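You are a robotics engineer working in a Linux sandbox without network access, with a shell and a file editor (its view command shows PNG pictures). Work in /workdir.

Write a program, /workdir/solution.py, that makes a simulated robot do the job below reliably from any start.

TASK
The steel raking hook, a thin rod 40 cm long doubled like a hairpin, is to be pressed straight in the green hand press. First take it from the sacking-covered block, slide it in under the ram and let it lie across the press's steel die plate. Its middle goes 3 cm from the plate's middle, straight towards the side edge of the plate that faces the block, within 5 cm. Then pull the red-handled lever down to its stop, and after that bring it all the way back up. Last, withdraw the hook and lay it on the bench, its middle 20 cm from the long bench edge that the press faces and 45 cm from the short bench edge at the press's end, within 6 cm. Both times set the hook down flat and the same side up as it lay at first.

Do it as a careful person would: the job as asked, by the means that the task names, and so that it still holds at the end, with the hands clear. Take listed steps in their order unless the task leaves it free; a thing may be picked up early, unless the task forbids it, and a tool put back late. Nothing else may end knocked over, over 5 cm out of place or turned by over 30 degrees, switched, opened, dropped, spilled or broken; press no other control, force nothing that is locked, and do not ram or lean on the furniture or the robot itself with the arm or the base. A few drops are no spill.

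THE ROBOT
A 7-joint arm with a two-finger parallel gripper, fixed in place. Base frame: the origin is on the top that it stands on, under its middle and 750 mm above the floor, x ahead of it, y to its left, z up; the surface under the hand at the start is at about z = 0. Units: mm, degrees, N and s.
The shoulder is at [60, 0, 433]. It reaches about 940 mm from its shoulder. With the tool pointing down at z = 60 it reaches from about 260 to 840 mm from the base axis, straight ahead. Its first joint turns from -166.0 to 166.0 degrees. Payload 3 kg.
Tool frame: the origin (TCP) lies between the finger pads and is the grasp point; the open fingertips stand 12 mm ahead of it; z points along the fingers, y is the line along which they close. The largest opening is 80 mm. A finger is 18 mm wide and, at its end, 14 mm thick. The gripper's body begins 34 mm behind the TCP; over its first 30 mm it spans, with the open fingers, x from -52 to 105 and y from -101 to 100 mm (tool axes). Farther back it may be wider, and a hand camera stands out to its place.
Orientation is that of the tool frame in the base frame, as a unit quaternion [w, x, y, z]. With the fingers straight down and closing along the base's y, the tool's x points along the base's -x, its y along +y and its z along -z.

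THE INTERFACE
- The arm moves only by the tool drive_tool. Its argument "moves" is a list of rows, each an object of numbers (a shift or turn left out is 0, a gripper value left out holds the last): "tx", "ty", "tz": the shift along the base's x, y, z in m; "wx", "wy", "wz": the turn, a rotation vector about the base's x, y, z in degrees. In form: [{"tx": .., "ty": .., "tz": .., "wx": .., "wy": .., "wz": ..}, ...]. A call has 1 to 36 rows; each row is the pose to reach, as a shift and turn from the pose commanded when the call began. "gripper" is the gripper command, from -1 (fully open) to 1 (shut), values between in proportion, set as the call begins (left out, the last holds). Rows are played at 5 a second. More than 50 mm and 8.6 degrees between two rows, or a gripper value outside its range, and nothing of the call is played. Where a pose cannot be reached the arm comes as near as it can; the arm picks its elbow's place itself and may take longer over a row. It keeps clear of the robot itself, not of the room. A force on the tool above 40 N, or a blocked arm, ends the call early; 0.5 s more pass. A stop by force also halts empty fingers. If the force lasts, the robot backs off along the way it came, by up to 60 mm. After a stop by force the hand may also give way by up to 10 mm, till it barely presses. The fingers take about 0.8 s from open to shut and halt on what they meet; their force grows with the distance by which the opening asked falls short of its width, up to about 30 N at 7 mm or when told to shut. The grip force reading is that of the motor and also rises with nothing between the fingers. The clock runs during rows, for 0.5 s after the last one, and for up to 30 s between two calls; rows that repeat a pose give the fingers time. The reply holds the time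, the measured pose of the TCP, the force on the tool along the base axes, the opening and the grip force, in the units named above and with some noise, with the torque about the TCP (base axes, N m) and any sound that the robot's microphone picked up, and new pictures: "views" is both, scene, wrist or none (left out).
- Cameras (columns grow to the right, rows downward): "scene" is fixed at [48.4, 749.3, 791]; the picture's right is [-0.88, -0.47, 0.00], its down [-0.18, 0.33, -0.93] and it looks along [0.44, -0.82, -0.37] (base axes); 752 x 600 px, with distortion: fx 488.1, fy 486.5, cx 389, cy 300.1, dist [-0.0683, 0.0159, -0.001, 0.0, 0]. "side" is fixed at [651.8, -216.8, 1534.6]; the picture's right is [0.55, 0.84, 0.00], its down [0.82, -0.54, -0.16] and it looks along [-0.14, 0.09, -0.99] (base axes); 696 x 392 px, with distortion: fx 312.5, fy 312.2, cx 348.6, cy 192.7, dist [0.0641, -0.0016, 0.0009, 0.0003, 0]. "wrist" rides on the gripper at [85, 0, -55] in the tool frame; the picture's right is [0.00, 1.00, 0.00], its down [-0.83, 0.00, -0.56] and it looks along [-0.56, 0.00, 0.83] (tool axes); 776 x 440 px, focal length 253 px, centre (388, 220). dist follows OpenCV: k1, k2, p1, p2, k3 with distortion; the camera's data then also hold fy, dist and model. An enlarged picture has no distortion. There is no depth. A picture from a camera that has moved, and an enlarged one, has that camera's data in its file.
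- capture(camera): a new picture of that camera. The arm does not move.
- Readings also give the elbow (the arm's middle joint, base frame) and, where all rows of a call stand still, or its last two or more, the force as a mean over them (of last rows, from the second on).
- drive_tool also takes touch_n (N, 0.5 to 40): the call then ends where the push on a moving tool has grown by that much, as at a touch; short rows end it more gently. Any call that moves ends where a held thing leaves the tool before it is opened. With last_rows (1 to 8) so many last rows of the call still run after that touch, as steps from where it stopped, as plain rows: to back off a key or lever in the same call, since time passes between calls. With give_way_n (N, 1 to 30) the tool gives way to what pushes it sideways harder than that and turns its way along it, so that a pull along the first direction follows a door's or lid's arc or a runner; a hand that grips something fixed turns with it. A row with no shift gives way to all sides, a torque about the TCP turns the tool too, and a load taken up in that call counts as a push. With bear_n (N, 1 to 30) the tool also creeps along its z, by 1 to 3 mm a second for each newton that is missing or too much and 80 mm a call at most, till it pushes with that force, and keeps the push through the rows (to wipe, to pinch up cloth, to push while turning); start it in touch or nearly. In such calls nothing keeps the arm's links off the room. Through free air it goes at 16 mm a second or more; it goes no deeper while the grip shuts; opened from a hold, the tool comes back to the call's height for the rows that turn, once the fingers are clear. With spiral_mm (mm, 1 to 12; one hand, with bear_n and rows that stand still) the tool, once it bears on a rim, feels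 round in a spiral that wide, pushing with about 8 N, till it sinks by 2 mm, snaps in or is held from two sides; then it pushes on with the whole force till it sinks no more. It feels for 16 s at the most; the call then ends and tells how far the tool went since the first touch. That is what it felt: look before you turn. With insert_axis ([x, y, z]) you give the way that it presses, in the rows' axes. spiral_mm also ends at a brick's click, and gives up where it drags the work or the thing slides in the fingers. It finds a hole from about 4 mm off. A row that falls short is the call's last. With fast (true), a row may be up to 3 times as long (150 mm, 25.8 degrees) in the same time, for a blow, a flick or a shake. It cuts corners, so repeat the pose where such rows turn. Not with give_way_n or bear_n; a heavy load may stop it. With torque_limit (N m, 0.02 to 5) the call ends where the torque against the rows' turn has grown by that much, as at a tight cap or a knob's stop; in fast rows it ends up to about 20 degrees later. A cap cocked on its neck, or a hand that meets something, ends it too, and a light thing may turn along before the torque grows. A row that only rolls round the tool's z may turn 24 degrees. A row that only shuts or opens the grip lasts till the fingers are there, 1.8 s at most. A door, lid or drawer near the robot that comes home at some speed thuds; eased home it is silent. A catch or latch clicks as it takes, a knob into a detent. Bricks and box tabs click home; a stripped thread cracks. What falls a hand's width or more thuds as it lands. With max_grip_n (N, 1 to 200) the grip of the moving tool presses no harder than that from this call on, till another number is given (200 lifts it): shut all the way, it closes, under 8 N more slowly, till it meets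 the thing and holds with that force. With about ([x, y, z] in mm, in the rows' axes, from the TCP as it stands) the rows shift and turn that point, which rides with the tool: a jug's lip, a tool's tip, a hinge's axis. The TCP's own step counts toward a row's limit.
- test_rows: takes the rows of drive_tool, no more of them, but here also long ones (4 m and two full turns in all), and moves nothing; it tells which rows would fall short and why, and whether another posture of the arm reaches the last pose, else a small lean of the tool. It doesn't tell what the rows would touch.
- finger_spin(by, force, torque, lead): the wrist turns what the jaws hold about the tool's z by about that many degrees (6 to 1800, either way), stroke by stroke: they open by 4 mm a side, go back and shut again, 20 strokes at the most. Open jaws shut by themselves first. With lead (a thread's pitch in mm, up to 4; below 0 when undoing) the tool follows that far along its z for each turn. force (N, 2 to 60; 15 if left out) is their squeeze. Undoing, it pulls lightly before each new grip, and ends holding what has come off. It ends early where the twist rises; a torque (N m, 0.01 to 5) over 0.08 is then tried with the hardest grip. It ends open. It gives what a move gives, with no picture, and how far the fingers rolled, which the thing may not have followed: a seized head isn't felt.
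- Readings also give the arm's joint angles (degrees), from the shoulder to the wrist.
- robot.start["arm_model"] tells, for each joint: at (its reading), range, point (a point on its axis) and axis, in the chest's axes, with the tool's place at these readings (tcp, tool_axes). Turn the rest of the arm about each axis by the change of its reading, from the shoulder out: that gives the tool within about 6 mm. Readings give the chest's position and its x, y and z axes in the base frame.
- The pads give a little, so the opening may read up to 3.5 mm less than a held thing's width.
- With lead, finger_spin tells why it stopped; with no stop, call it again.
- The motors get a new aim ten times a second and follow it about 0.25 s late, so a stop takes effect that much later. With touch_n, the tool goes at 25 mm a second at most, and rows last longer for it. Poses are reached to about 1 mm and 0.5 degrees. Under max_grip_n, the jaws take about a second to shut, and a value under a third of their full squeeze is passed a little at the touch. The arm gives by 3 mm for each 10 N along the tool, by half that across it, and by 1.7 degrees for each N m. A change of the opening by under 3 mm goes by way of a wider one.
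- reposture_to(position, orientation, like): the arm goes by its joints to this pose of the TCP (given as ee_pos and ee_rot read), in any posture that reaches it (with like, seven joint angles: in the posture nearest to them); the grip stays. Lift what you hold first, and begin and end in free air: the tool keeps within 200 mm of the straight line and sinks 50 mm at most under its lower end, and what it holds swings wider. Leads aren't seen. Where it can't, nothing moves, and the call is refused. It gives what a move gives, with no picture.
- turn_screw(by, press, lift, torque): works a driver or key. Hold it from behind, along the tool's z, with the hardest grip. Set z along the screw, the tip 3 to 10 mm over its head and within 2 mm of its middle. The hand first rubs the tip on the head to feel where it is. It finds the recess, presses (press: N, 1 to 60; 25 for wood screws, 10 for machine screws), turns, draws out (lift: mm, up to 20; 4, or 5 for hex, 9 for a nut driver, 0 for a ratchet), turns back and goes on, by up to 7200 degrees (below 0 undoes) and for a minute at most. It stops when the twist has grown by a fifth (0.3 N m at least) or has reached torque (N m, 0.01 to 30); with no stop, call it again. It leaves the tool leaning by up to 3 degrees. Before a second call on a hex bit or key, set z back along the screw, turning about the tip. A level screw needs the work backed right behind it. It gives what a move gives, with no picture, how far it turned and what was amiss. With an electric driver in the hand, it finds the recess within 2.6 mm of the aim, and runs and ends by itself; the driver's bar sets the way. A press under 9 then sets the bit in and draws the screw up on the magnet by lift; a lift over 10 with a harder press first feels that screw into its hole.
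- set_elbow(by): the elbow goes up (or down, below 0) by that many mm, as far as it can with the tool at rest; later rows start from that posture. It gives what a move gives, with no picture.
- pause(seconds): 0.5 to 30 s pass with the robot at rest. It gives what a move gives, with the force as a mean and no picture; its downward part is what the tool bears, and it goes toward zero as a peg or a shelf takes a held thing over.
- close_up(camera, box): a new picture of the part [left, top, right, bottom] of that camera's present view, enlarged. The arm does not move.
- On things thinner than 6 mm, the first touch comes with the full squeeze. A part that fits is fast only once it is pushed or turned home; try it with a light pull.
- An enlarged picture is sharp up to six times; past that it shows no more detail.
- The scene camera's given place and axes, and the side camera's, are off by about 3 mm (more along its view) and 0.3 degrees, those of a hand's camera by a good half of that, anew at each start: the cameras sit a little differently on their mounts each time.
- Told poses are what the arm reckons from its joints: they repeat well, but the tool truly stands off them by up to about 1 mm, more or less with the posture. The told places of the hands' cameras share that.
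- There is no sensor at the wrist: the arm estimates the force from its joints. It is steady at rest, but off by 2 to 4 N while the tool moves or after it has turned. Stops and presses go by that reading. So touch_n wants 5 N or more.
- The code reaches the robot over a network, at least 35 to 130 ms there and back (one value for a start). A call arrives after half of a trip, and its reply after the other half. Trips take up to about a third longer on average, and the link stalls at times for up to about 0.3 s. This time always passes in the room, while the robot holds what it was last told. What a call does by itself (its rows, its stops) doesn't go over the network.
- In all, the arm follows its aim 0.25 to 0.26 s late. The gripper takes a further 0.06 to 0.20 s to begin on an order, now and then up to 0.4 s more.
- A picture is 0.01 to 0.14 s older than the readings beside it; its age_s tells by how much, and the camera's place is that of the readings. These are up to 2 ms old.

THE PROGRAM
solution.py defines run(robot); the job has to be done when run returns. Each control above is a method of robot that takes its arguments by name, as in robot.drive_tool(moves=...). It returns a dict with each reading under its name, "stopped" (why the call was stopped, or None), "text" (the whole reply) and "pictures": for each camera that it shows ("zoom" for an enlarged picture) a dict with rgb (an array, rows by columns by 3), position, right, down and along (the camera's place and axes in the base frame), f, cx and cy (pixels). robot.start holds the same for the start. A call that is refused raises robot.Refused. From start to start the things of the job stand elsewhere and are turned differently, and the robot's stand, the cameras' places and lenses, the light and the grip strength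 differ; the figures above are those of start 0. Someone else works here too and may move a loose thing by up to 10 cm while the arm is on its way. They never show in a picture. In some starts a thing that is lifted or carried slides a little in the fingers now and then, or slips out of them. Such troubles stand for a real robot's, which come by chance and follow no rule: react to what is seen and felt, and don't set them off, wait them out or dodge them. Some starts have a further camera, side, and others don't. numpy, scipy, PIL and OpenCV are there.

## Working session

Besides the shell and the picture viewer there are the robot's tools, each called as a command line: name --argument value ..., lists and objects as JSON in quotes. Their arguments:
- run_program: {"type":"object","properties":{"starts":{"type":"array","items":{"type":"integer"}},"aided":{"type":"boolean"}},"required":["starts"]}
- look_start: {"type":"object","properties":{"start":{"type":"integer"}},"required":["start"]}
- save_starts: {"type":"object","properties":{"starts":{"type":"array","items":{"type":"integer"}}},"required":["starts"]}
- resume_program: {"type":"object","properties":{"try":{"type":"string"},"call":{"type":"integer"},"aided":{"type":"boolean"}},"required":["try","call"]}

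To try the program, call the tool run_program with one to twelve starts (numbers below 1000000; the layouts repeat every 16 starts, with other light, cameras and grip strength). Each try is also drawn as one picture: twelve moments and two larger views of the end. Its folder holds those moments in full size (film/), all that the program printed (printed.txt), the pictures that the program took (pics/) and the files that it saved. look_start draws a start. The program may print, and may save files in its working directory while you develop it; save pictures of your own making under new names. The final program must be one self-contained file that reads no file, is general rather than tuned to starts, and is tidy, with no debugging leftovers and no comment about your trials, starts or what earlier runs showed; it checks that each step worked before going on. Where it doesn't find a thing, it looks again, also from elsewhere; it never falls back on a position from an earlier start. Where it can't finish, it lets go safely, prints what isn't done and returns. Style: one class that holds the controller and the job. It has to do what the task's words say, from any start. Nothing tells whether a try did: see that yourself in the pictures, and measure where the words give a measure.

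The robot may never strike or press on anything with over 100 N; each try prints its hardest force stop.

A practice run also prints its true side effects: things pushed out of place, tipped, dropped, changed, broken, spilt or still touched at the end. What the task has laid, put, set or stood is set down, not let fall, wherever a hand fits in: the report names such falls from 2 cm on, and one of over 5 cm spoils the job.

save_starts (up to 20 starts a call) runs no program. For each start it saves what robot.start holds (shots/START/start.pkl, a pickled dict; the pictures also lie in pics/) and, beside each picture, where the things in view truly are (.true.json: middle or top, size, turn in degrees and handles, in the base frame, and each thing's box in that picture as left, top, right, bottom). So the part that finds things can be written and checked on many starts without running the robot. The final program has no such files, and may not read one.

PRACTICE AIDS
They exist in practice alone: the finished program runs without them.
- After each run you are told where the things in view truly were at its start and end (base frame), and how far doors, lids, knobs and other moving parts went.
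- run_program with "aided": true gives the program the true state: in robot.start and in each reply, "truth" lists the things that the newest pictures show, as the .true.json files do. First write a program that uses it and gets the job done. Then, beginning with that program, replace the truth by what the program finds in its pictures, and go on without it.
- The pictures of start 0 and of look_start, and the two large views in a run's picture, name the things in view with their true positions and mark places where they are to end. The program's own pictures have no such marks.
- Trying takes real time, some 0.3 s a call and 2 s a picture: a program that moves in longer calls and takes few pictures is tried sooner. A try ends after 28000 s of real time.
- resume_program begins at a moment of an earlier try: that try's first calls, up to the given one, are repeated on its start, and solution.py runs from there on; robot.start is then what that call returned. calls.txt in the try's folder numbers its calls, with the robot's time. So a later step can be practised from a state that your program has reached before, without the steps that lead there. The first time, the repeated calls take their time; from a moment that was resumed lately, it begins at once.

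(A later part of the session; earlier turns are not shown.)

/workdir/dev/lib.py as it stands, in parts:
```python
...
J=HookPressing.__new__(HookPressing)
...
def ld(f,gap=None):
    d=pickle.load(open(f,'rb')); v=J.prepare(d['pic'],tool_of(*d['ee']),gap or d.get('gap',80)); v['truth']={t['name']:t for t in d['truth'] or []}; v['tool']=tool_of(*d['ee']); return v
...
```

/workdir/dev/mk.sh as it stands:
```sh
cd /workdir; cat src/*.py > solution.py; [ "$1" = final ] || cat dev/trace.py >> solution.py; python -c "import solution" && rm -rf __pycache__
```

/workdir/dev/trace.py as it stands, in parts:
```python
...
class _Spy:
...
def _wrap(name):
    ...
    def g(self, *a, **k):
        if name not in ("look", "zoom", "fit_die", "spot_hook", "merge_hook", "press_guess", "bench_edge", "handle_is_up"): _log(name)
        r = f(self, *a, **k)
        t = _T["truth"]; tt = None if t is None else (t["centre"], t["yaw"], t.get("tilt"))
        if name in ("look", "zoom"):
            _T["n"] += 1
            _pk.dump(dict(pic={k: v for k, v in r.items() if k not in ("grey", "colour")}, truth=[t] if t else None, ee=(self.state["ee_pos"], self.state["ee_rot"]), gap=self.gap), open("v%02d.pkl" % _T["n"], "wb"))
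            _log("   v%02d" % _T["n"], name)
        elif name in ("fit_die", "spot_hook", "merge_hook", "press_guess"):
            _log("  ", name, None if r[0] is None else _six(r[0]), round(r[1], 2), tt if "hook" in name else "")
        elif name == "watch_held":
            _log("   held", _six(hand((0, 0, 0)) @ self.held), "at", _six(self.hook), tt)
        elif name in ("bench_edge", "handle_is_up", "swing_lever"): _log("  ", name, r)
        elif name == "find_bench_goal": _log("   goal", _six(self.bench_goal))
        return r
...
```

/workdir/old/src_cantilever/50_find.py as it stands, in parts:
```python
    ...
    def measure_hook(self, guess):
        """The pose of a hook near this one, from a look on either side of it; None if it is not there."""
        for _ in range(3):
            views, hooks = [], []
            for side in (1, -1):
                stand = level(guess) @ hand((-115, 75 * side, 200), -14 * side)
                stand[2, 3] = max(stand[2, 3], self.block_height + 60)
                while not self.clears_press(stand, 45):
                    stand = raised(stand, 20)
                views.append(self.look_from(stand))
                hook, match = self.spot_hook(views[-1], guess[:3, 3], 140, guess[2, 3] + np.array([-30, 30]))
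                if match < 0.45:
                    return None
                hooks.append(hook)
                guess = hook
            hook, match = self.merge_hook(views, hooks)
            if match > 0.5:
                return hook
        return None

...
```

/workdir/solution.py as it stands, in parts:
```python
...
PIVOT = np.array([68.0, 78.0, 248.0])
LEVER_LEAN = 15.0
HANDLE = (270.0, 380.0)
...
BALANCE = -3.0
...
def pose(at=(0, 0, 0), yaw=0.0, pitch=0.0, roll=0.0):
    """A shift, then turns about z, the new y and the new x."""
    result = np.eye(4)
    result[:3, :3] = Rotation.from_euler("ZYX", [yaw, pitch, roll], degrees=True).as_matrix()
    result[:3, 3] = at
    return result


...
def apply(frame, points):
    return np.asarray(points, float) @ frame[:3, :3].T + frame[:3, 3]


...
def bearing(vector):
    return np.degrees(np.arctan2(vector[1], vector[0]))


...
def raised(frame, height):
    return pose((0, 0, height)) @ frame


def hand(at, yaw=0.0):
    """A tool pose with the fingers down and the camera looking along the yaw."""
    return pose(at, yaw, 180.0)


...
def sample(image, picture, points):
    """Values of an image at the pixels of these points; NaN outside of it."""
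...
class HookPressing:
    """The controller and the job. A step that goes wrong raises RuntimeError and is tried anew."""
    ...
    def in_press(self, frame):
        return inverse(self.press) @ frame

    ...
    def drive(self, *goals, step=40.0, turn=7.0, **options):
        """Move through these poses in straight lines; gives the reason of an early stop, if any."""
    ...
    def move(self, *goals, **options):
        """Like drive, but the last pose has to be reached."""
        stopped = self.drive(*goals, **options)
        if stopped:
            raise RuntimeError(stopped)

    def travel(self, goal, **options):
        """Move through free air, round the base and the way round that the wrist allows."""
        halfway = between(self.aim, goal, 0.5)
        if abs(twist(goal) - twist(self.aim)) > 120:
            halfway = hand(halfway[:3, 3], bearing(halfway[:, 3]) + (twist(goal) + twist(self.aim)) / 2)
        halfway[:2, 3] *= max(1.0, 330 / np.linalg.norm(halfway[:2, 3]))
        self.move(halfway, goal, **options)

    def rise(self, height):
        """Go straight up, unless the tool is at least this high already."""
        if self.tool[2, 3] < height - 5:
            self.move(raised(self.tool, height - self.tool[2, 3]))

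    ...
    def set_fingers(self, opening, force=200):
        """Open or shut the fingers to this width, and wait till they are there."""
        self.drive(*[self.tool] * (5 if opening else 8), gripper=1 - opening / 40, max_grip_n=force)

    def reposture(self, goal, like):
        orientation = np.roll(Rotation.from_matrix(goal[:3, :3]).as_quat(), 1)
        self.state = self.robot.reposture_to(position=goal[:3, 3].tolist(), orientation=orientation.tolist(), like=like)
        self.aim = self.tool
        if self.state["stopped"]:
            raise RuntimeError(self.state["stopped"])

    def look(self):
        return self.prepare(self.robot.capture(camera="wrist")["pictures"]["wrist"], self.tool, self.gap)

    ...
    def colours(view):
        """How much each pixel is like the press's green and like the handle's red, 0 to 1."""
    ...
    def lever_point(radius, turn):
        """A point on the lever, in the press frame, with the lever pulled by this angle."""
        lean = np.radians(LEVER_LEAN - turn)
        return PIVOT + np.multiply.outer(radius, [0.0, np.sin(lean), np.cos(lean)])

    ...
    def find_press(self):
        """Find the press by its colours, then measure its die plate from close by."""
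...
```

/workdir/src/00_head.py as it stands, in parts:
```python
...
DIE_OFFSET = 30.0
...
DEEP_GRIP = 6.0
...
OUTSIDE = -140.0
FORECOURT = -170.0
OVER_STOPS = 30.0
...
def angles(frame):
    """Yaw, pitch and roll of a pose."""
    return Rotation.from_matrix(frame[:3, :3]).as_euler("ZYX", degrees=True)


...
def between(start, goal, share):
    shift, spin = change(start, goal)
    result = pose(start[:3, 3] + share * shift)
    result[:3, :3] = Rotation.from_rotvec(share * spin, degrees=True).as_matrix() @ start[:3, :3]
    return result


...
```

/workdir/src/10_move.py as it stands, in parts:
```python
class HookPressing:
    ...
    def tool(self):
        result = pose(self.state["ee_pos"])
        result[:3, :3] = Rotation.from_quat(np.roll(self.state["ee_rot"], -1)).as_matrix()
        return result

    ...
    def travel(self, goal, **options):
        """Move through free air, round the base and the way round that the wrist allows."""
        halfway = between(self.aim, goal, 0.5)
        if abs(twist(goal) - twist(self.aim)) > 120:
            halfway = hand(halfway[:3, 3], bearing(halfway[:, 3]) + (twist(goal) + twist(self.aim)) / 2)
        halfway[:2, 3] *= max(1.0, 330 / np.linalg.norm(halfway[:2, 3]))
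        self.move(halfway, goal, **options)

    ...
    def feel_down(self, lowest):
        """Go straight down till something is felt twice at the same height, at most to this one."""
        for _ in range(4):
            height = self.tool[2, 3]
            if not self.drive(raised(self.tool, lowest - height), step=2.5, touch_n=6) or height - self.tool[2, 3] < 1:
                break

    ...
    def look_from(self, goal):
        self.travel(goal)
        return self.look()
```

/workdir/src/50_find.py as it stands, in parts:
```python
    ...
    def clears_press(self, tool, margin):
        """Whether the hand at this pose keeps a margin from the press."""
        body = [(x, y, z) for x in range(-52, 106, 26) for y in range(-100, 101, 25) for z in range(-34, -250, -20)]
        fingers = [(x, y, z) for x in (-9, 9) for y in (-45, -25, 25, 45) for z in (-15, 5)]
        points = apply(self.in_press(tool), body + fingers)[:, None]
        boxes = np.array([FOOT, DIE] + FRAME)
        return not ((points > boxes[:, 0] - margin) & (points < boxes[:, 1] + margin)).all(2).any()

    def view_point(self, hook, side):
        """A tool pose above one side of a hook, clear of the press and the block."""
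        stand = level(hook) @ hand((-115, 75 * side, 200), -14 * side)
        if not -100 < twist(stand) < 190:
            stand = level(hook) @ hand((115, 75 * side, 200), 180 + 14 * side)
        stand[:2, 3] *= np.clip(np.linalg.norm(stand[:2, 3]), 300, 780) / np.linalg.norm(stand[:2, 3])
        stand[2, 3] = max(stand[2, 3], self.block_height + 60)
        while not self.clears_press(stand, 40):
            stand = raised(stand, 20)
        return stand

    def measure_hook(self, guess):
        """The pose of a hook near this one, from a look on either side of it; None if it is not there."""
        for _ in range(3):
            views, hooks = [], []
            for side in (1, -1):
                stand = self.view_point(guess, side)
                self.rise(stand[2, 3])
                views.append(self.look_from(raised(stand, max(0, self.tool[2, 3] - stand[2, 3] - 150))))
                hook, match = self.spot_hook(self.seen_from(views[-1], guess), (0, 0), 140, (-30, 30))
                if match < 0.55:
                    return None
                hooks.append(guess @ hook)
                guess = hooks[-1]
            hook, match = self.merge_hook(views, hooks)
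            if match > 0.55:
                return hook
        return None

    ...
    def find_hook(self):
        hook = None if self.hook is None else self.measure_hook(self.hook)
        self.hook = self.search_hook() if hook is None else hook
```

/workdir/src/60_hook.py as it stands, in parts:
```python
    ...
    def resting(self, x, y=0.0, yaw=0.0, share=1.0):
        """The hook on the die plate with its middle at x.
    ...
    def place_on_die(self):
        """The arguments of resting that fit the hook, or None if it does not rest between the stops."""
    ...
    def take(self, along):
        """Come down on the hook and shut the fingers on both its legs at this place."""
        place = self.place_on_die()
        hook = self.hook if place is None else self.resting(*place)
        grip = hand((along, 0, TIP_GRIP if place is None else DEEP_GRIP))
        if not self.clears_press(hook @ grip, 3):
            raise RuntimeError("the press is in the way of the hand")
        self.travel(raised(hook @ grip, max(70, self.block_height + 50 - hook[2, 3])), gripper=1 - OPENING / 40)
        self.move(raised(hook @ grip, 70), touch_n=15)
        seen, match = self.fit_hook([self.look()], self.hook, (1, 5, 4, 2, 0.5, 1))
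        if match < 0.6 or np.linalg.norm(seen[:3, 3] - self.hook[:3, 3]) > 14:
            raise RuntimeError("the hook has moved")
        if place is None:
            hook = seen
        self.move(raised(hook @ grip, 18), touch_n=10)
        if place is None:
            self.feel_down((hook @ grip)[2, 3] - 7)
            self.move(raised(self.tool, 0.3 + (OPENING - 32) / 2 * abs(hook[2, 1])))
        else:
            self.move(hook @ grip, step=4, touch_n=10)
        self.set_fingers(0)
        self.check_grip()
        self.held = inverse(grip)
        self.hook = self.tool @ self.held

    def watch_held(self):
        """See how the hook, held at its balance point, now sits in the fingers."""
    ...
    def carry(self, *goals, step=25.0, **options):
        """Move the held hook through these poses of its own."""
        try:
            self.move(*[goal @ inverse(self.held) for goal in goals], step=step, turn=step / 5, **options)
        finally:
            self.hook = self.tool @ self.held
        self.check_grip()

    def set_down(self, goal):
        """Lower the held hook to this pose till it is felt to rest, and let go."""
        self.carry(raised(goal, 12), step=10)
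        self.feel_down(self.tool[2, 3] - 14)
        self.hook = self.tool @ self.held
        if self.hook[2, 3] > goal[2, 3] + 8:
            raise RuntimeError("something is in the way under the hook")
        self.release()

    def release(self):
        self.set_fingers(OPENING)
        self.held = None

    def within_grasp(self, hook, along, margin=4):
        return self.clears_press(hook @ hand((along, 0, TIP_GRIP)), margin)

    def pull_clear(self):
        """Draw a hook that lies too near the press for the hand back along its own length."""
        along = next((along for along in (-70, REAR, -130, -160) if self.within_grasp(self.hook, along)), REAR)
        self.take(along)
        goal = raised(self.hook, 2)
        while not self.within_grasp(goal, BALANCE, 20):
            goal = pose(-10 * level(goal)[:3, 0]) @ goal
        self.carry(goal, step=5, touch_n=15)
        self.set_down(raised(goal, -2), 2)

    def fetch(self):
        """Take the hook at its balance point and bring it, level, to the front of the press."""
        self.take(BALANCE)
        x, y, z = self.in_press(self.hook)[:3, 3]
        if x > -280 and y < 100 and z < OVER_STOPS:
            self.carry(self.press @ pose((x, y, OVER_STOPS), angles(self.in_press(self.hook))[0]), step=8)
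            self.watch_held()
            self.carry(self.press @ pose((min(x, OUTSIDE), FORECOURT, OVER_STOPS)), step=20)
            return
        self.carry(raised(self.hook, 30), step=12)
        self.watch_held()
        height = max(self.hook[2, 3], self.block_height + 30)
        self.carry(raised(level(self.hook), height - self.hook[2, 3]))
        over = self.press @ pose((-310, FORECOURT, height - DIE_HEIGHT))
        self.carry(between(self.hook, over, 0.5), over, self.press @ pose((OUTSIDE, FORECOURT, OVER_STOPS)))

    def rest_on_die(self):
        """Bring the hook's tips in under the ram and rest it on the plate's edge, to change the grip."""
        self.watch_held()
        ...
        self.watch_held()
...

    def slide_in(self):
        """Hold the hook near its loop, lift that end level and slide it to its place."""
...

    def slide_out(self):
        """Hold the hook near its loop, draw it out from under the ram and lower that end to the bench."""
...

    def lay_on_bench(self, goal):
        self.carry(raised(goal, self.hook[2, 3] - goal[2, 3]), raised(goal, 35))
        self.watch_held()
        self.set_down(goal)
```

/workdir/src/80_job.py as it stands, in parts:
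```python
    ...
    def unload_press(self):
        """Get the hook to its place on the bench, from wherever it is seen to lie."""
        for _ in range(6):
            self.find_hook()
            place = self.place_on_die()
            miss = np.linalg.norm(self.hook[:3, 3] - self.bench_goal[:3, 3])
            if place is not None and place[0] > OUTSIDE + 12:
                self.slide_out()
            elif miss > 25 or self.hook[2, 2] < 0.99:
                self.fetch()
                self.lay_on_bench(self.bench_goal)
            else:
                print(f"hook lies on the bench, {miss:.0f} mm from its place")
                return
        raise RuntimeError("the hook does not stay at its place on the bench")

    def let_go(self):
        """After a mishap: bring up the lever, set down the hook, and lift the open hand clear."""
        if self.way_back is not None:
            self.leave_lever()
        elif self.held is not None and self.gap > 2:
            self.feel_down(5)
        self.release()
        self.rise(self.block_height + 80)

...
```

```bash
cd /workdir && cat > src/70_lever.py <<'E'

    # ------------------------------------------------------------ working the lever

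    def lever_grip(self, turn):
        """The tool's pose on the red handle, from the side, with the lever pulled by this angle."""
        lever = self.press @ pose(PIVOT, roll=turn - LEVER_LEAN)
        return lever @ pose((0, 0, HANDLE[0] + 22), 180, -90) @ pose(pitch=8)

    def lever_stand(self):
        """The tool's pose beside the press from which it sees the lever's whole way."""
        return raised(self.lever_grip(0) @ pose((0, 0, -330)), 80)

    def lever_turn(self):
        """By how much the lever is pulled, if the hand is on its handle."""
        _, y, z = self.in_press(self.tool)[:3, 3] - PIVOT
        return LEVER_LEAN - np.degrees(np.arctan2(y, z))

    def see_lever(self):
        """By how much the hand camera shows the lever to be pulled."""
        view = self.look()
        turns = np.arange(-10.0, 100)
        radii = np.linspace(HANDLE[0] + 15, HANDLE[1] - 15, 9)
        points = apply(self.press, [self.lever_point(radii, turn) for turn in turns])
        red = np.nan_to_num(sample(self.colours(view), view, points))[..., 1].mean(1)
        if red.max() < 0.3:
            raise RuntimeError("the lever's handle is not to be seen")
        return max(0.0, turns[red > 0.6 * red.max()].mean())

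    def swing_lever(self, direction, force):
        """Turn the held lever down (1) or up (-1), slowly near its stops, till it goes no further."""
        ladder = np.r_[-3:4:0.4, 4:78:2.5, 78:92:0.4][::direction]
        for _ in range(4):
            start = self.lever_turn()
            turns = ladder[(ladder - start) * direction > 0]
            self.drive(*[self.lever_grip(turn) for turn in turns], step=20, touch_n=force)
            if self.gap < 20:
                raise RuntimeError("the handle has slipped from the fingers")
            if abs(self.lever_turn() - start) < 1.5:
                break
        return self.lever_turn()

    def work_lever(self):
        """Pull the lever down to its stop and bring it back up."""
        self.travel(self.press @ hand((-340, 0, 260)), gripper=-1)
        self.rise(620)
        self.way_back = (self.tool, self.state["joint angles"])
        wrist_on_its_side = [bearing(self.lever_grip(0)[:, 3]) + 35, 0, -10, 100, -110, 50, -70]
        self.reposture(self.lever_stand(), wrist_on_its_side)
        grip = self.lever_grip(self.see_lever())
        self.move(grip @ pose((0, 0, -90)))
        self.move(grip, step=15)
        self.set_fingers(0, force=15)
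        if not 24 < self.gap < 36:
            raise RuntimeError("the fingers do not hold the handle")
        lowest = self.swing_lever(1, 26)
        self.swing_lever(-1, 18)
        self.leave_lever()
        left_at = self.see_lever()
        self.turn_hand_down()
        if lowest < 75:
            raise RuntimeError("the lever does not go down to its stop")
        if left_at > 3:
            raise RuntimeError("the lever does not stay up")
        print(f"lever pulled by {lowest:.0f} degrees and brought back up")

    def leave_lever(self):
        self.set_fingers(80)
        if self.in_press(self.tool)[0, 3] > PIVOT[0] - 80:
            self.move(self.tool @ pose((0, 0, -90)), step=20)
        self.move(self.lever_stand())

    def turn_hand_down(self):
        self.reposture(*self.way_back)
        self.way_back = None
E
python - <<'E'
def sub(f,a,b):
    s=open(f).read(); assert s.count(a)==1,(f,a,s.count(a)); open(f,'w').write(s.replace(a,b))
sub('src/60_hook.py','        self.set_down(raised(goal, -2), 2)\n','        self.release()\n')
sub('src/80_job.py','''        if self.way_back is not None:
            self.leave_lever()
''','''        if self.way_back is not None:
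            self.leave_lever()
            self.turn_hand_down()
''')
sub('src/80_job.py','"""After a mishap: bring up the lever, set down the hook, and lift the open hand clear."""','"""After a mishap: leave the lever or set down the hook, and lift the open hand clear."""')
sub('src/80_job.py','''            if place is None:
                self.fetch()
                self.rest_on_die()
''','''            if place is None and not self.within_grasp(self.hook, BALANCE):
                self.pull_clear()
            elif place is None:
                self.fetch()
                self.rest_on_die()
''')
sub('src/80_job.py','''                self.slide_out()
''','''                self.slide_out()
            elif not self.within_grasp(self.hook, BALANCE):
                self.pull_clear()
''')
s=open('dev/trace.py').read().replace('handle_is_up','see_lever'); open('dev/trace.py','w').write(s)
E
sh dev/mk.sh; cat >> solution.py <<'E'

def run(robot):
    j = HookPressing(_Spy(robot))
    j.find_press()
    j.work_lever()
    # lever left part of the way, then seen from the stand
    for stop in (25, 55, 80):
        j.travel(j.press @ hand((-340, 0, 260)), gripper=-1); j.rise(620)
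        j.way_back = (j.tool, j.state["joint angles"])
        j.reposture(j.lever_stand(), [bearing(j.lever_grip(0)[:, 3]) + 35, 0, -10, 100, -110, 50, -70])
        t0 = j.see_lever(); g = j.lever_grip(t0)
        j.move(g @ pose((0, 0, -90))); j.move(g, step=15); j.set_fingers(0, force=15)
        j.drive(*[j.lever_grip(t) for t in np.arange(t0, stop, 2.5)], step=20, touch_n=25)
        print("left at", j.lever_turn(), "seen before", t0)
        j.leave_lever(); print("seen", j.see_lever()); j.turn_hand_down()
    j.work_lever()
E
```

```text
(no output)
```

run_program --starts '[0]' --aided true

```text
start 0: the program crashed; ended at 153 s after 51 calls; force stops 0; side effects: none; picture: runs/014_start0/film.png
truly, at the start (base frame, mm): raking hook middle [532.0, 199.0, 188.0], turned -24.0 degrees; press die top [799.0, -247.0, 62.0], turned -45.0 degrees; press lever middle [929.0, -211.0, 456.0], turned to -0.0 degrees (shut 0.0, open 85.0); bench's press end top [516.0, -474.0, 0.0], turned -45.0 degrees
truly, at the end (base frame, mm): raking hook middle [532.0, 199.0, 188.0], turned -24.0 degrees; press die top [799.0, -247.0, 62.0], turned -45.0 degrees; press lever middle [929.0, -211.0, 456.0], turned to -0.0 degrees (shut 0.0, open 85.0); bench's press end top [516.0, -474.0, 0.0], turned -45.0 degrees; press ram middle [799.0, -247.0, 281.0], slid to 0.0 (shut 0.0, open 86.0)
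truly, parts that move: press lever turns from 0 (shut) to 85 (open) degrees: -0 at the start, -0 to 84.5 on the way, -0 at the end; press ram slides from 0 (shut) to 86 (open) mm: -0 at the start, -0 to 85.5 on the way, 0 at the end
lever pulled by 85 degrees and brought back up
left at 22.76452791397902 seen before 0.5
seen 0.5
left at 52.569465478663794 seen before 0.5
Traceback (most recent call last):
  File "solution.py", line 1022, in run
    j.leave_lever(); print("seen", j.see_lever()); j.turn_hand_down()
    ~~~~~~~~~~~~~^^
  File "solution.py", line 880, in leave_lever
    self.move(self.tool @ pose((0, 0, -90)), step=20)
    ~~~~~~~~~^^^^^^^^^^^^^^^^^^^^^^^^^^^^^^^^^^^^^^^^
  File "solution.py", line 202, in move
    raise RuntimeError(stopped)
RuntimeError: the arm does not reach its goal
```

```bash
cd /workdir && cut -c1-200 runs/014_start0/trace.txt | sed -n 16,100p; python - <<'E'
import sys; sys.path.insert(0,'dev')
from lib import *
import glob
fs=sorted(glob.glob('runs/014_start0/v*.pkl'))[-4:]
ims=[ld(f)['rgb'][:,:,::-1] for f in fs]
cv2.imwrite('pics/m.png',np.vstack([np.hstack(ims[:2]),np.hstack(ims[2:])]))
E
```

```text
   #11 drive 16.3 [559.0, -7.6, 321.4] gap 80.0 0.1 F [0.9, -0.3, 1.6] el 748 [  8   0  -9 136   0  44  43]  
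   #12 drive 18.4 [558.5, -7.0, 620.3] gap 80.0 0.1 F [0.5, -0.7, 0.3] el 759 [  7 -11  -7 103  -1  88  45]  
   #13 repos 21.9 [716.3, 37.0, 627.6] gap 80.0 0.1 F [1.2, 0.1, -0.1] el 747 [  19    1   -3  116 -113   66  -71]  
   v07 look
   see_lever 0.5
   #15 drive 24.0 [887.8, -126.4, 580.6] gap 80.0 0.2 F [0.5, 2.4, 0.0] el 658 [   4   32  -11   78 -118   45  -67]  
   #16 drive 25.9 [953.9, -186.0, 593.7] gap 80.0 0.2 F [2.2, 1.7, -0.2] el 557 [  -6   53   -7   43 -107   35  -82]  
   #17 drive 30.3 [954.9, -185.8, 592.4] gap 30.0 13.9 F [6.3, 1.1, -0.4] el 555 [  -5   54   -8   43 -107   35  -82]  
swing_lever
   #18 drive 46.1 [735.6, -404.7, 485.7] gap 30.2 15.0 F [-1.4, 5.9, 5.2] el 683 [ -16   26  -13   98 -143   42   29]  
   #19 drive 54.1 [708.9, -433.6, 412.4] gap 30.8 16.6 F [3.2, 1.7, 6.7] el 668 [ -23   29   -9  101 -150   47   54] stopped in row 31: the force on the tool changed by as much  ['heard: thud']
   #20 drive 56.9 [709.1, -433.5, 412.3] gap 31.2 15.3 F [1.3, 3.3, 4.4] el 668 [ -23   29   -8  101 -149   47   54] stopped in row 11: the force on the tool changed by as much  
   swing_lever 84.57751230991086
swing_lever
   #21 drive 70.3 [844.3, -298.4, 589.0] gap 30.0 14.1 F [2.7, -1.1, 4.1] el 662 [  -8   31  -13   78 -124   37  -29]  
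   #22 drive 79.3 [954.8, -186.0, 590.1] gap 30.0 14.1 F [-1.0, -0.3, 0.2] el 555 [  -5   54   -8   43 -106   35  -83] stopped in row 25: the force on the tool changed by as much  
   #23 drive 80.9 [955.1, -186.3, 590.9] gap 30.0 14.6 F [7.2, -2.6, -0.2] el 555 [  -5   54   -9   43 -106   34  -83] stopped in row 5: the force on the tool changed by as much a 
   swing_lever 0.2414555539682155
   #24 drive 83.5 [955.2, -186.1, 590.8] gap 80.0 0.1 F [0.3, -0.1, -0.1] el 555 [  -5   54   -9   42 -106   34  -83]  
   #25 drive 85.0 [888.6, -126.0, 580.4] gap 80.0 0.1 F [1.0, 0.4, 0.1] el 657 [   6   32  -14   78 -117   43  -68]  
   #26 drive 87.0 [715.4, 37.0, 627.7] gap 80.0 0.0 F [1.0, -0.4, -1.1] el 748 [  23    1   -7  116 -113   66  -72]  
   v08 look
   see_lever 0.5
   #28 repos 90.7 [558.9, -7.4, 620.6] gap 80.0 0.1 F [0.6, -0.9, 0.0] el 759 [  8 -11  -8 102  -2  88  45]  
   #29 drive 92.9 [557.5, -6.2, 321.6] gap 80.0 0.0 F [0.8, -0.9, 0.3] el 749 [  7   0  -8 136   0  44  44]  
   #30 drive 95.0 [557.5, -5.7, 620.3] gap 80.0 0.1 F [-0.2, -0.5, -0.7] el 759 [  6 -11  -6 103  -1  88  45]  
   #31 repos 98.5 [715.4, 37.1, 627.4] gap 80.0 0.1 F [0.3, 1.4, 0.4] el 748 [  19    1   -4  116 -113   66  -71]  
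   v09 look
   see_lever 0.5
   #33 drive 100.5 [888.5, -126.8, 581.2] gap 80.0 0.1 F [-0.2, 1.3, 0.5] el 657 [   5   32  -11   78 -118   45  -67]  
   #34 drive 102.3 [954.4, -185.8, 593.6] gap 80.0 0.1 F [0.1, 1.6, -0.8] el 556 [  -6   53   -8   43 -107   35  -82]  
   #35 drive 106.8 [954.8, -185.5, 591.9] gap 29.8 14.7 F [0.2, 0.8, -1.0] el 556 [  -5   53   -8   43 -107   35  -82]  
   #36 drive 112.1 [874.3, -266.0, 599.6] gap 30.0 15.3 F [3.3, 3.9, 0.6] el 647 [  -6   35  -14   71 -121   35  -41]  
   #37 drive 114.1 [874.7, -266.3, 599.2] gap 80.0 0.4 F [3.9, 2.5, -0.5] el 646 [  -6   35  -14   71 -121   35  -42]  
   #38 drive 115.6 [811.5, -203.8, 586.8] gap 80.0 0.2 F [1.5, 0.3, 0.4] el 703 [   2   20  -14   95 -126   45  -36]  
   #39 drive 117.6 [715.7, 36.5, 627.8] gap 80.0 0.0 F [0.7, 0.4, -0.2] el 748 [  19    1   -3  116 -113   66  -71]  
   v10 look
   see_lever 0.5
   #41 repos 121.2 [558.1, -6.5, 620.7] gap 80.0 0.1 F [0.4, -2.0, 2.1] el 759 [ 11 -11 -10 103  -2  88  46]  
   #42 drive 123.3 [557.7, -5.4, 322.0] gap 80.0 0.0 F [-0.3, -1.0, 2.0] el 748 [  9   0 -10 136   0  44  44]  
   #43 drive 125.5 [557.0, -6.2, 620.3] gap 80.0 0.1 F [-0.5, -2.5, 0.8] el 759 [  9 -11  -8 103  -2  88  46]  
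   #44 repos 129.0 [716.1, 36.8, 627.7] gap 80.0 0.0 F [0.1, -1.0, 0.9] el 748 [  14    1    2  116 -113   66  -71]  
   v11 look
   see_lever 0.5
   #46 drive 131.1 [888.6, -126.1, 580.6] gap 80.0 0.0 F [0.9, 0.9, 1.0] el 657 [   1   32   -6   78 -119   46  -68]  
   #47 drive 133.0 [954.0, -186.4, 592.6] gap 80.0 0.1 F [-0.7, 0.3, -0.4] el 558 [  -7   53   -3   43 -110   36  -83]  
   #48 drive 137.5 [954.2, -184.7, 592.5] gap 29.8 14.9 F [2.7, 2.8, 0.5] el 558 [  -7   53   -4   44 -110   36  -82]  
   #49 drive 149.0 [775.8, -364.7, 542.6] gap 30.0 15.2 F [0.5, 4.9, 3.3] el 686 [ -18   25   -8   92 -138   40    4]  
   #50 drive 151.4 [777.4, -362.8, 542.3] gap 80.0 1.5 F [5.6, 1.8, -0.5] el 685 [ -17   25   -7   91 -138   40    4]  
   #51 drive 152.9 [717.0, -300.3, 530.0] gap 79.6 0.0 F [2.7, 0.0, 0.6] el 725 [ -13   12   -6  112 -138   49    6]  
```

View /workdir/pics/m.png

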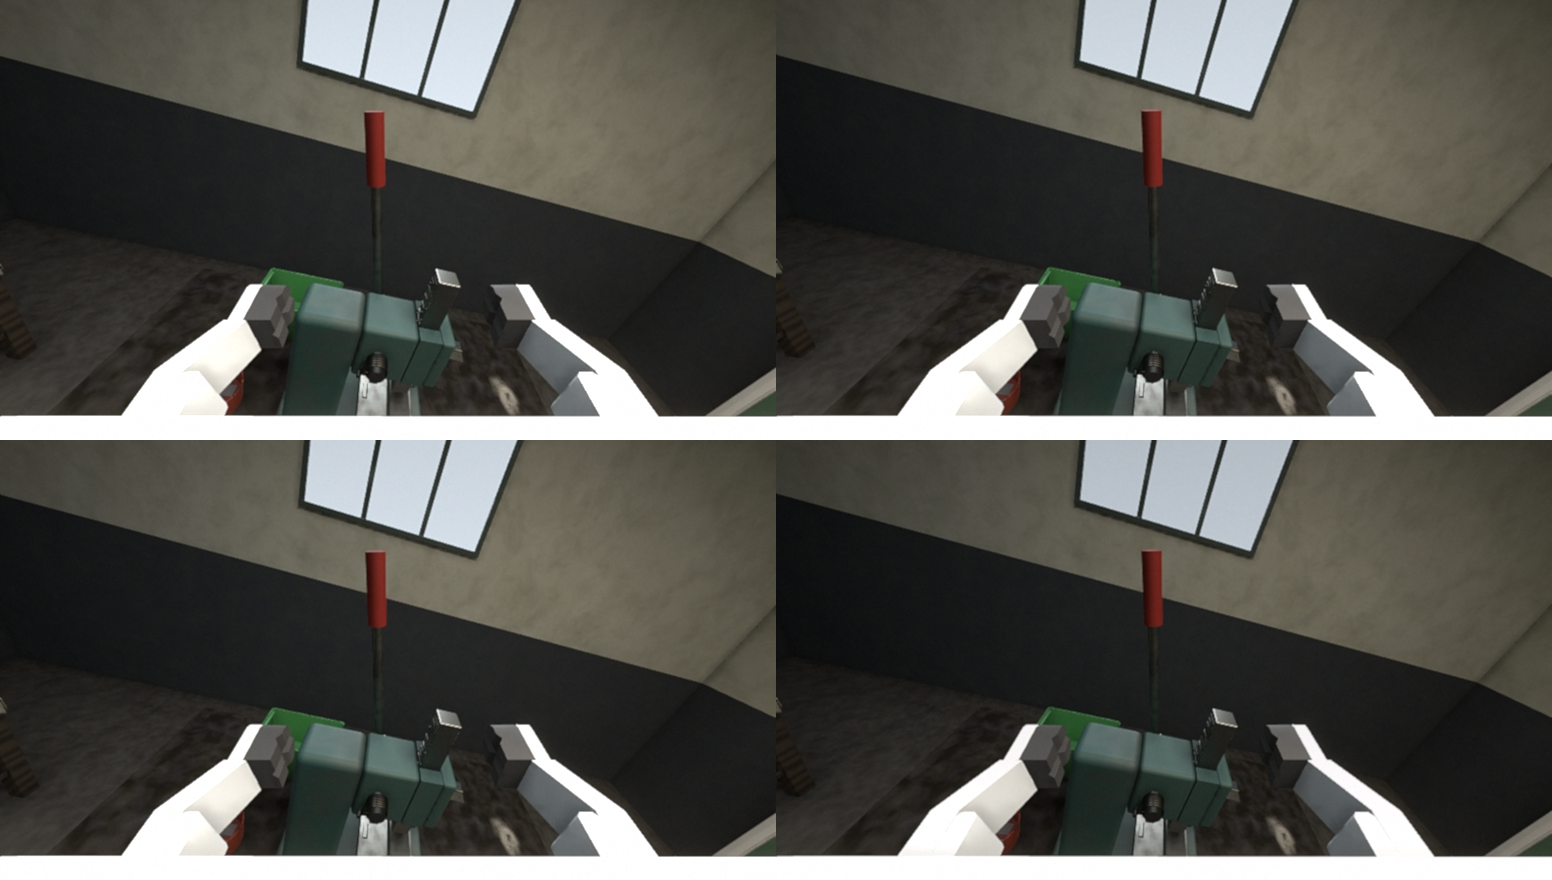

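```bash
cd /workdir && cat > src/80_job.py <<'E'

    # ------------------------------------------------------------ the job

    def die_miss(self):
        """How far the hook lies from its place across the die plate."""
        place = self.place_on_die()
        return np.inf if place is None else np.hypot(place[0] + DIE_OFFSET, place[1])

    def load_press(self):
        """Get the hook to its place on the die plate, from wherever it is seen to lie."""
        for _ in range(7):
            self.find_hook()
            self.block_height = max(self.block_height, self.hook[2, 3])
            if self.die_miss() < 18:
                print(f"hook lies across the die plate, {self.die_miss():.0f} mm from its place")
                return
            if self.place_on_die() is not None:
                self.slide_in()
            elif not self.within_grasp(self.hook, BALANCE):
                self.pull_clear()
            else:
                self.fetch()
                self.rest_on_die()
        raise RuntimeError("the hook does not stay on the die plate")

    def press_hook(self):
        """Work the lever, and see that the hook still lies under the ram."""
        self.work_lever()
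        self.find_hook()
        if self.die_miss() > 35:
            self.load_press()
            raise RuntimeError("the hook had left its place under the ram")

    def unload_press(self):
        """Get the hook to its place on the bench, from wherever it is seen to lie."""
        for _ in range(7):
            self.find_hook()
            miss = np.linalg.norm(self.hook[:3, 3] - self.bench_goal[:3, 3])
            if miss < 25 and self.hook[2, 2] > 0.99:
                print(f"hook lies on the bench, {miss:.0f} mm from its place")
                return
            if self.within_grasp(self.hook, BALANCE):
                self.fetch()
                self.lay_on_bench()
            elif self.place_on_die() is not None:
                self.slide_out()
            else:
                self.pull_clear()
        raise RuntimeError("the hook does not stay at its place on the bench")

    def let_go(self):
        """After a mishap: bring up the lever or set down the hook, and lift the open hand clear."""
        if self.way_back is not None:
            if 20 < self.gap < 40:
                self.swing_lever(-1, 18)
            self.leave_lever()
            self.turn_hand_down()
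        elif self.held is not None and self.gap > 2:
            self.feel_down(5)
        self.release()
        self.rise(self.block_height + 80)

    def works(self, step):
        try:
            step()
        except (RuntimeError, self.robot.Refused) as trouble:
            print(f"{step.__name__}: {trouble}")
            return False
        return True

    def attempt(self, step, tries):
        """Run a step till it works, letting go after each mishap; tells whether it did."""
        for _ in range(tries):
            if self.works(step):
                return True
            if not any(self.works(self.let_go) for _ in range(3)):
                break
        return False

    def run(self):
        steps = [(self.find_press, 2, "find the press"),
                 (self.find_bench_goal, 2, "find the bench's edges"),
                 (self.load_press, 7, "lay the hook across the die plate"),
                 (self.press_hook, 3, "pull the lever down and bring it back up"),
                 (self.unload_press, 7, "lay the hook on the bench")]
        while steps and self.attempt(*steps[0][:2]):
            steps.pop(0)
        print("not done: " + "; ".join(name for _, _, name in steps) if steps else "done")


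def run(robot):
    HookPressing(robot).run()
E
python - <<'E'
def sub(f,a,b):
    s=open(f).read(); assert s.count(a)==1,(f,a,s.count(a)); open(f,'w').write(s.replace(a,b))
sub('src/60_hook.py','''    def lay_on_bench(self, goal):
''','''    def lay_on_bench(self):
        goal = self.bench_goal
''')
sub('src/10_move.py','''        """Move through free air, round the base and the way round that the wrist allows."""
        halfway = between(self.aim, goal, 0.5)
''','''        """Move through free air, round the base and the way round that the wrist allows, ending downward."""
        above = raised(goal, np.clip(self.aim[2, 3] - goal[2, 3], 0, 120))
        halfway = between(self.aim, above, 0.5)
''')
sub('src/10_move.py','self.move(halfway, goal, **options)','self.move(halfway, above, goal, **options)')
sub('src/50_find.py','views.append(self.look_from(raised(stand, max(0, self.tool[2, 3] - stand[2, 3] - 150))))','views.append(self.look_from(stand))')
sub('src/50_find.py','''            stand = raised(stand, 20)
''','''            stand = pose(self.press[:3, :3] @ (-15, 0, 8)) @ stand
''')
E
python - <<'E'
import sys; sys.path.insert(0,'/workdir/dev')
from lib import *
J.press=pose((799,-247,62),-45); J.block_height=188
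for x in (-100,-110,-120,-125,-128,-130,-135,-140,-150):
    for y,yaw in ((0,0),(8,4),(-8,-4)):
        print(x,y,yaw,J.within_grasp(J.resting(x,y,yaw),BALANCE),J.clears_press(J.resting(x,y,yaw)@hand((BALANCE,0,DEEP_GRIP)),3),end=' | ')
    print()
for side in (1,-1):
    for h in (J.resting(-30),J.resting(-140)): print(J.in_press(J.view_point(h,side))[:3,3])
E
```

```text
-100 0 0 True True | -100 8 4 True True | -100 -8 -4 True True | 
-110 0 0 True True | -110 8 4 True True | -110 -8 -4 True True | 
-120 0 0 True True | -120 8 4 True True | -120 -8 -4 True True | 
-125 0 0 True True | -125 8 4 True True | -125 -8 -4 True True | 
-128 0 0 True True | -128 8 4 True True | -128 -8 -4 True True | 
-130 0 0 True True | -130 8 4 True True | -130 -8 -4 True True | 
-135 0 0 True True | -135 8 4 True True | -135 -8 -4 True True | 
-140 0 0 True True | -140 8 4 True True | -140 -8 -4 True True | 
-150 0 0 True True | -150 8 4 True True | -150 -8 -4 True True | 
[-175.   75.  219.]
[-253.99   75.    189.09]
[-145.  -75.  203.]
[-253.99  -75.    189.09]
```

```bash
cd /workdir && python - <<'E'
def sub(f,a,b):
    s=open(f).read(); assert s.count(a)==1,(f,a,s.count(a)); open(f,'w').write(s.replace(a,b))
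sub('src/80_job.py','''            if self.within_grasp(self.hook, BALANCE):
                self.fetch()
                self.lay_on_bench()
            elif self.place_on_die() is not None:
                self.slide_out()
            else:
                self.pull_clear()
''','''            place = self.place_on_die()
            if place is not None and place[0] > OUTSIDE + 12:
                self.slide_out()
            elif not self.within_grasp(self.hook, BALANCE):
                self.pull_clear()
            else:
                self.fetch()
                self.lay_on_bench()
''')
sub('src/60_hook.py','''            self.carry(self.press @ pose((x, y, OVER_STOPS), angles(self.in_press(self.hook))[0]), step=8)
            self.watch_held()
            self.carry(self.press @ pose((min(x, OUTSIDE), FORECOURT, OVER_STOPS)), step=20)
''','''            self.carry(self.press @ pose((min(x, OUTSIDE), y, OVER_STOPS), angles(self.in_press(self.hook))[0]), step=8)
            self.watch_held()
            self.carry(self.press @ pose((OUTSIDE, FORECOURT, OVER_STOPS)), step=20)
''')
E
sh dev/mk.sh
```

```text
(no output)
```

run_program --starts '[24,25,26,27,28,29,30,31]' --aided true

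```text
start 24: the program ran to its end; ended at 212 s after 113 calls; force stops 0; side effects: rake doesn't lie flat; picture: runs/015_start24/film.png
truly, at the start (base frame, mm): raking hook middle [479.0, 167.0, 188.0], turned -44.0 degrees; press die top [799.0, -247.0, 62.0], turned -45.0 degrees; press lever middle [929.0, -211.0, 456.0], turned to -0.0 degrees (shut 0.0, open 85.0); bench's press end top [516.0, -474.0, 0.0], turned -45.0 degrees
truly, at the end (base frame, mm): raking hook middle [706.0, -146.0, 51.0], turned -43.0 degrees; press die top [799.0, -247.0, 62.0], turned -45.0 degrees; press lever middle [929.0, -211.0, 456.0], turned to -0.0 degrees (shut 0.0, open 85.0); bench's press end top [516.0, -474.0, 0.0], turned -45.0 degrees; press ram middle [799.0, -247.0, 281.0], slid to -0.0 (shut 0.0, open 86.0)
truly, parts that move: press lever turns from 0 (shut) to 85 (open) degrees: -0 at the start, -0 to -0 on the way, -0 at the end; press ram slides from 0 (shut) to 86 (open) mm: -0 at the start, -0 to -0 on the way, -0 at the end
load_press: stopped in row 2: the arm was blocked (forearm on something outside); the commanded pose is now the measured one
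load_press: stopped in row 2: the arm was blocked (forearm on something outside); the commanded pose is now the measured one
load_press: stopped in row 2: the arm was blocked (forearm on something outside); the commanded pose is now the measured one
load_press: stopped in row 2: the arm was blocked (forearm on something outside); the commanded pose is now the measured one
load_press: stopped in row 2: the arm was blocked (forearm on something outside); the commanded pose is now the measured one
load_press: stopped in row 3: the arm was blocked (forearm on something outside); the commanded pose is now the measured one
load_press: stopped in row 3: the arm was blocked (forearm on something outside); the commanded pose is now the measured one
not done: lay the hook across the die plate; pull the lever down and bring it back up; lay the hook on the bench

start 25: the program ran to its end; ended at 8 s after 4 calls; force stops 0; side effects: none; picture: runs/015_start25/film.png
truly, at the start (base frame, mm): raking hook middle [580.0, 245.0, 188.0], turned -42.0 degrees; press die top [799.0, -247.0, 62.0], turned -45.0 degrees; press lever middle [929.0, -211.0, 456.0], turned to -0.0 degrees (shut 0.0, open 85.0); bench's press end top [516.0, -474.0, 0.0], turned -45.0 degrees
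truly, at the end (base frame, mm): raking hook middle [580.0, 245.0, 188.0], turned -42.0 degrees; press die top [799.0, -247.0, 62.0], turned -45.0 degrees; press lever middle [929.0, -211.0, 456.0], turned to -0.0 degrees (shut 0.0, open 85.0); bench's press end top [516.0, -474.0, 0.0], turned -45.0 degrees
truly, parts that move: press lever turns from 0 (shut) to 85 (open) degrees: -0 at the start, -0 to -0 on the way, -0 at the end
find_press: the arm does not reach its goal
find_press: the arm does not reach its goal
not done: find the press; find the bench's edges; lay the hook across the die plate; pull the lever down and bring it back up; lay the hook on the bench

start 26: the program ran to its end; ended at 218 s after 120 calls; force stops 0; side effects: rake doesn't lie flat; picture: runs/015_start26/film.png
truly, at the start (base frame, mm): raking hook middle [534.0, 201.0, 188.0], turned -36.0 degrees; press die top [799.0, -247.0, 62.0], turned -45.0 degrees; press lever middle [929.0, -211.0, 456.0], turned to -0.0 degrees (shut 0.0, open 85.0); bench's press end top [516.0, -474.0, 0.0], turned -45.0 degrees
truly, at the end (base frame, mm): raking hook middle [705.0, -145.0, 51.0], turned -43.0 degrees; press die top [799.0, -247.0, 62.0], turned -45.0 degrees; press lever middle [929.0, -211.0, 456.0], turned to -0.0 degrees (shut 0.0, open 85.0); bench's press end top [516.0, -474.0, 0.0], turned -45.0 degrees; press ram middle [799.0, -247.0, 281.0], slid to -0.0 (shut 0.0, open 86.0)
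truly, parts that move: press lever turns from 0 (shut) to 85 (open) degrees: -0 at the start, -0 to -0 on the way, -0 at the end; press ram slides from 0 (shut) to 86 (open) mm: -0 at the start, -0 to -0 on the way, -0 at the end; hinge's free leaf turns from 178 (shut) to 0 (open) degrees: -0 at the start, -0 to -0 on the way, -0 at the end
load_press: stopped in row 3: the arm was blocked (forearm on something outside); the commanded pose is now the measured one
load_press: stopped in row 3: the arm was blocked (forearm on something outside); the commanded pose is now the measured one
load_press: stopped in row 3: the arm was blocked (forearm on something outside); the commanded pose is now the measured one
load_press: stopped in row 3: the arm was blocked; the commanded pose is now the measured one
load_press: stopped in row 2: the arm was blocked; the commanded pose is now the measured one
load_press: stopped in row 3: the arm was blocked (forearm on something outside); the commanded pose is now the measured one
load_press: stopped in row 3: the arm was blocked; the commanded pose is now the measured one
not done: lay the hook across the die plate; pull the lever down and bring it back up; lay the hook on the bench

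start 27: the program ran to its end; ended at 10 s after 4 calls; force stops 0; side effects: none; picture: runs/015_start27/film.png
truly, at the start (base frame, mm): raking hook middle [503.0, 190.0, 188.0], turned -42.0 degrees; press die top [799.0, -247.0, 62.0], turned -45.0 degrees; press lever middle [929.0, -211.0, 456.0], turned to -0.0 degrees (shut 0.0, open 85.0); bench's press end top [516.0, -474.0, 0.0], turned -45.0 degrees
truly, at the end (base frame, mm): raking hook middle [503.0, 190.0, 188.0], turned -42.0 degrees; press die top [799.0, -247.0, 62.0], turned -45.0 degrees; press lever middle [929.0, -211.0, 456.0], turned to -0.0 degrees (shut 0.0, open 85.0); bench's press end top [516.0, -474.0, 0.0], turned -45.0 degrees
truly, parts that move: press lever turns from 0 (shut) to 85 (open) degrees: -0 at the start, -0 to -0 on the way, -0 at the end
find_press: the arm does not reach its goal
find_press: the arm does not reach its goal
not done: find the press; find the bench's edges; lay the hook across the die plate; pull the lever down and bring it back up; lay the hook on the bench

start 28: the program ran to its end; ended at 9 s after 4 calls; force stops 0; side effects: none; picture: runs/015_start28/film.png
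truly, at the start (base frame, mm): raking hook middle [463.0, 229.0, 188.0], turned -40.0 degrees; press die top [799.0, -247.0, 62.0], turned -45.0 degrees; press lever middle [929.0, -211.0, 456.0], turned to -0.0 degrees (shut 0.0, open 85.0); bench's press end top [516.0, -474.0, 0.0], turned -45.0 degrees
truly, at the end (base frame, mm): raking hook middle [463.0, 229.0, 188.0], turned -40.0 degrees; press die top [799.0, -247.0, 62.0], turned -45.0 degrees; press lever middle [929.0, -211.0, 456.0], turned to -0.0 degrees (shut 0.0, open 85.0); bench's press end top [516.0, -474.0, 0.0], turned -45.0 degrees
truly, parts that move: press lever turns from 0 (shut) to 85 (open) degrees: -0 at the start, -0 to -0 on the way, -0 at the end
find_press: the arm does not reach its goal
find_press: the arm does not reach its goal
not done: find the press; find the bench's edges; lay the hook across the die plate; pull the lever down and bring it back up; lay the hook on the bench

start 29: the program ran to its end; ended at 10 s after 4 calls; force stops 0; side effects: none; picture: runs/015_start29/film.png
truly, at the start (base frame, mm): raking hook middle [524.0, 248.0, 188.0], turned -43.0 degrees; press die top [799.0, -247.0, 62.0], turned -45.0 degrees; press lever middle [929.0, -211.0, 456.0], turned to -0.0 degrees (shut 0.0, open 85.0); bench's press end top [516.0, -474.0, 0.0], turned -45.0 degrees
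truly, at the end (base frame, mm): raking hook middle [524.0, 248.0, 188.0], turned -43.0 degrees; press die top [799.0, -247.0, 62.0], turned -45.0 degrees; press lever middle [929.0, -211.0, 456.0], turned to -0.0 degrees (shut 0.0, open 85.0); bench's press end top [516.0, -474.0, 0.0], turned -45.0 degrees
truly, parts that move: press lever turns from 0 (shut) to 85 (open) degrees: -0 at the start, -0 to -0 on the way, -0 at the end
find_press: the arm does not reach its goal
find_press: the arm does not reach its goal
not done: find the press; find the bench's edges; lay the hook across the die plate; pull the lever down and bring it back up; lay the hook on the bench

start 30: the program ran to its end; ended at 16 s after 8 calls; force stops 0; side effects: none; picture: runs/015_start30/film.png
truly, at the start (base frame, mm): raking hook middle [503.0, 190.0, 188.0], turned -42.0 degrees; press die top [799.0, -247.0, 62.0], turned -45.0 degrees; press lever middle [929.0, -211.0, 456.0], turned to -0.0 degrees (shut 0.0, open 85.0); bench's press end top [516.0, -474.0, 0.0], turned -45.0 degrees
truly, at the end (base frame, mm): raking hook middle [503.0, 190.0, 188.0], turned -42.0 degrees; press die top [799.0, -247.0, 62.0], turned -45.0 degrees; press lever middle [929.0, -211.0, 456.0], turned to -0.0 degrees (shut 0.0, open 85.0); bench's press end top [516.0, -474.0, 0.0], turned -45.0 degrees
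truly, parts that move: press lever turns from 0 (shut) to 85 (open) degrees: -0 at the start, -0 to -0 on the way, -0 at the end
find_press: the arm does not reach its goal
find_press: the arm does not reach its goal
not done: find the press; find the bench's edges; lay the hook across the die plate; pull the lever down and bring it back up; lay the hook on the bench

start 31: the program ran to its end; ended at 254 s after 121 calls; force stops 1, the hardest at 40 N; side effects: none; picture: runs/015_start31/film.png
truly, at the start (base frame, mm): raking hook middle [533.0, 245.0, 188.0], turned -32.0 degrees; press die top [799.0, -247.0, 62.0], turned -45.0 degrees; press lever middle [929.0, -211.0, 456.0], turned to -0.0 degrees (shut 0.0, open 85.0); bench's press end top [516.0, -474.0, 0.0], turned -45.0 degrees
truly, at the end (base frame, mm): raking hook middle [636.0, -350.0, 3.0], turned -43.0 degrees; press die top [799.0, -247.0, 62.0], turned -45.0 degrees; press lever middle [929.0, -211.0, 456.0], turned to -0.0 degrees (shut 0.0, open 85.0); bench's press end top [516.0, -474.0, 0.0], turned -45.0 degrees; press ram middle [799.0, -247.0, 281.0], slid to 0.0 (shut 0.0, open 86.0)
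truly, parts that move: press lever turns from 0 (shut) to 85 (open) degrees: -0 at the start, -0 to 82 on the way, -0 at the end; press ram slides from 0 (shut) to 86 (open) mm: -0 at the start, -0 to 82.9 on the way, 0 at the end; hinge's free leaf turns from 178 (shut) to 0 (open) degrees: -0 at the start, -0 to -0 on the way, -0 at the end; hinge's free leaf turns from 178 (shut) to 0 (open) degrees: -0 at the start, -0 to -0 on the way, -0 at the end; hinge's free leaf turns from 178 (shut) to 0 (open) degrees: -0 at the start, -0 to -0 on the way, -0 at the end
hook lies across the die plate, 1 mm from its place
lever pulled by 82 degrees and brought back up
hook lies on the bench, 2 mm from its place
done
```

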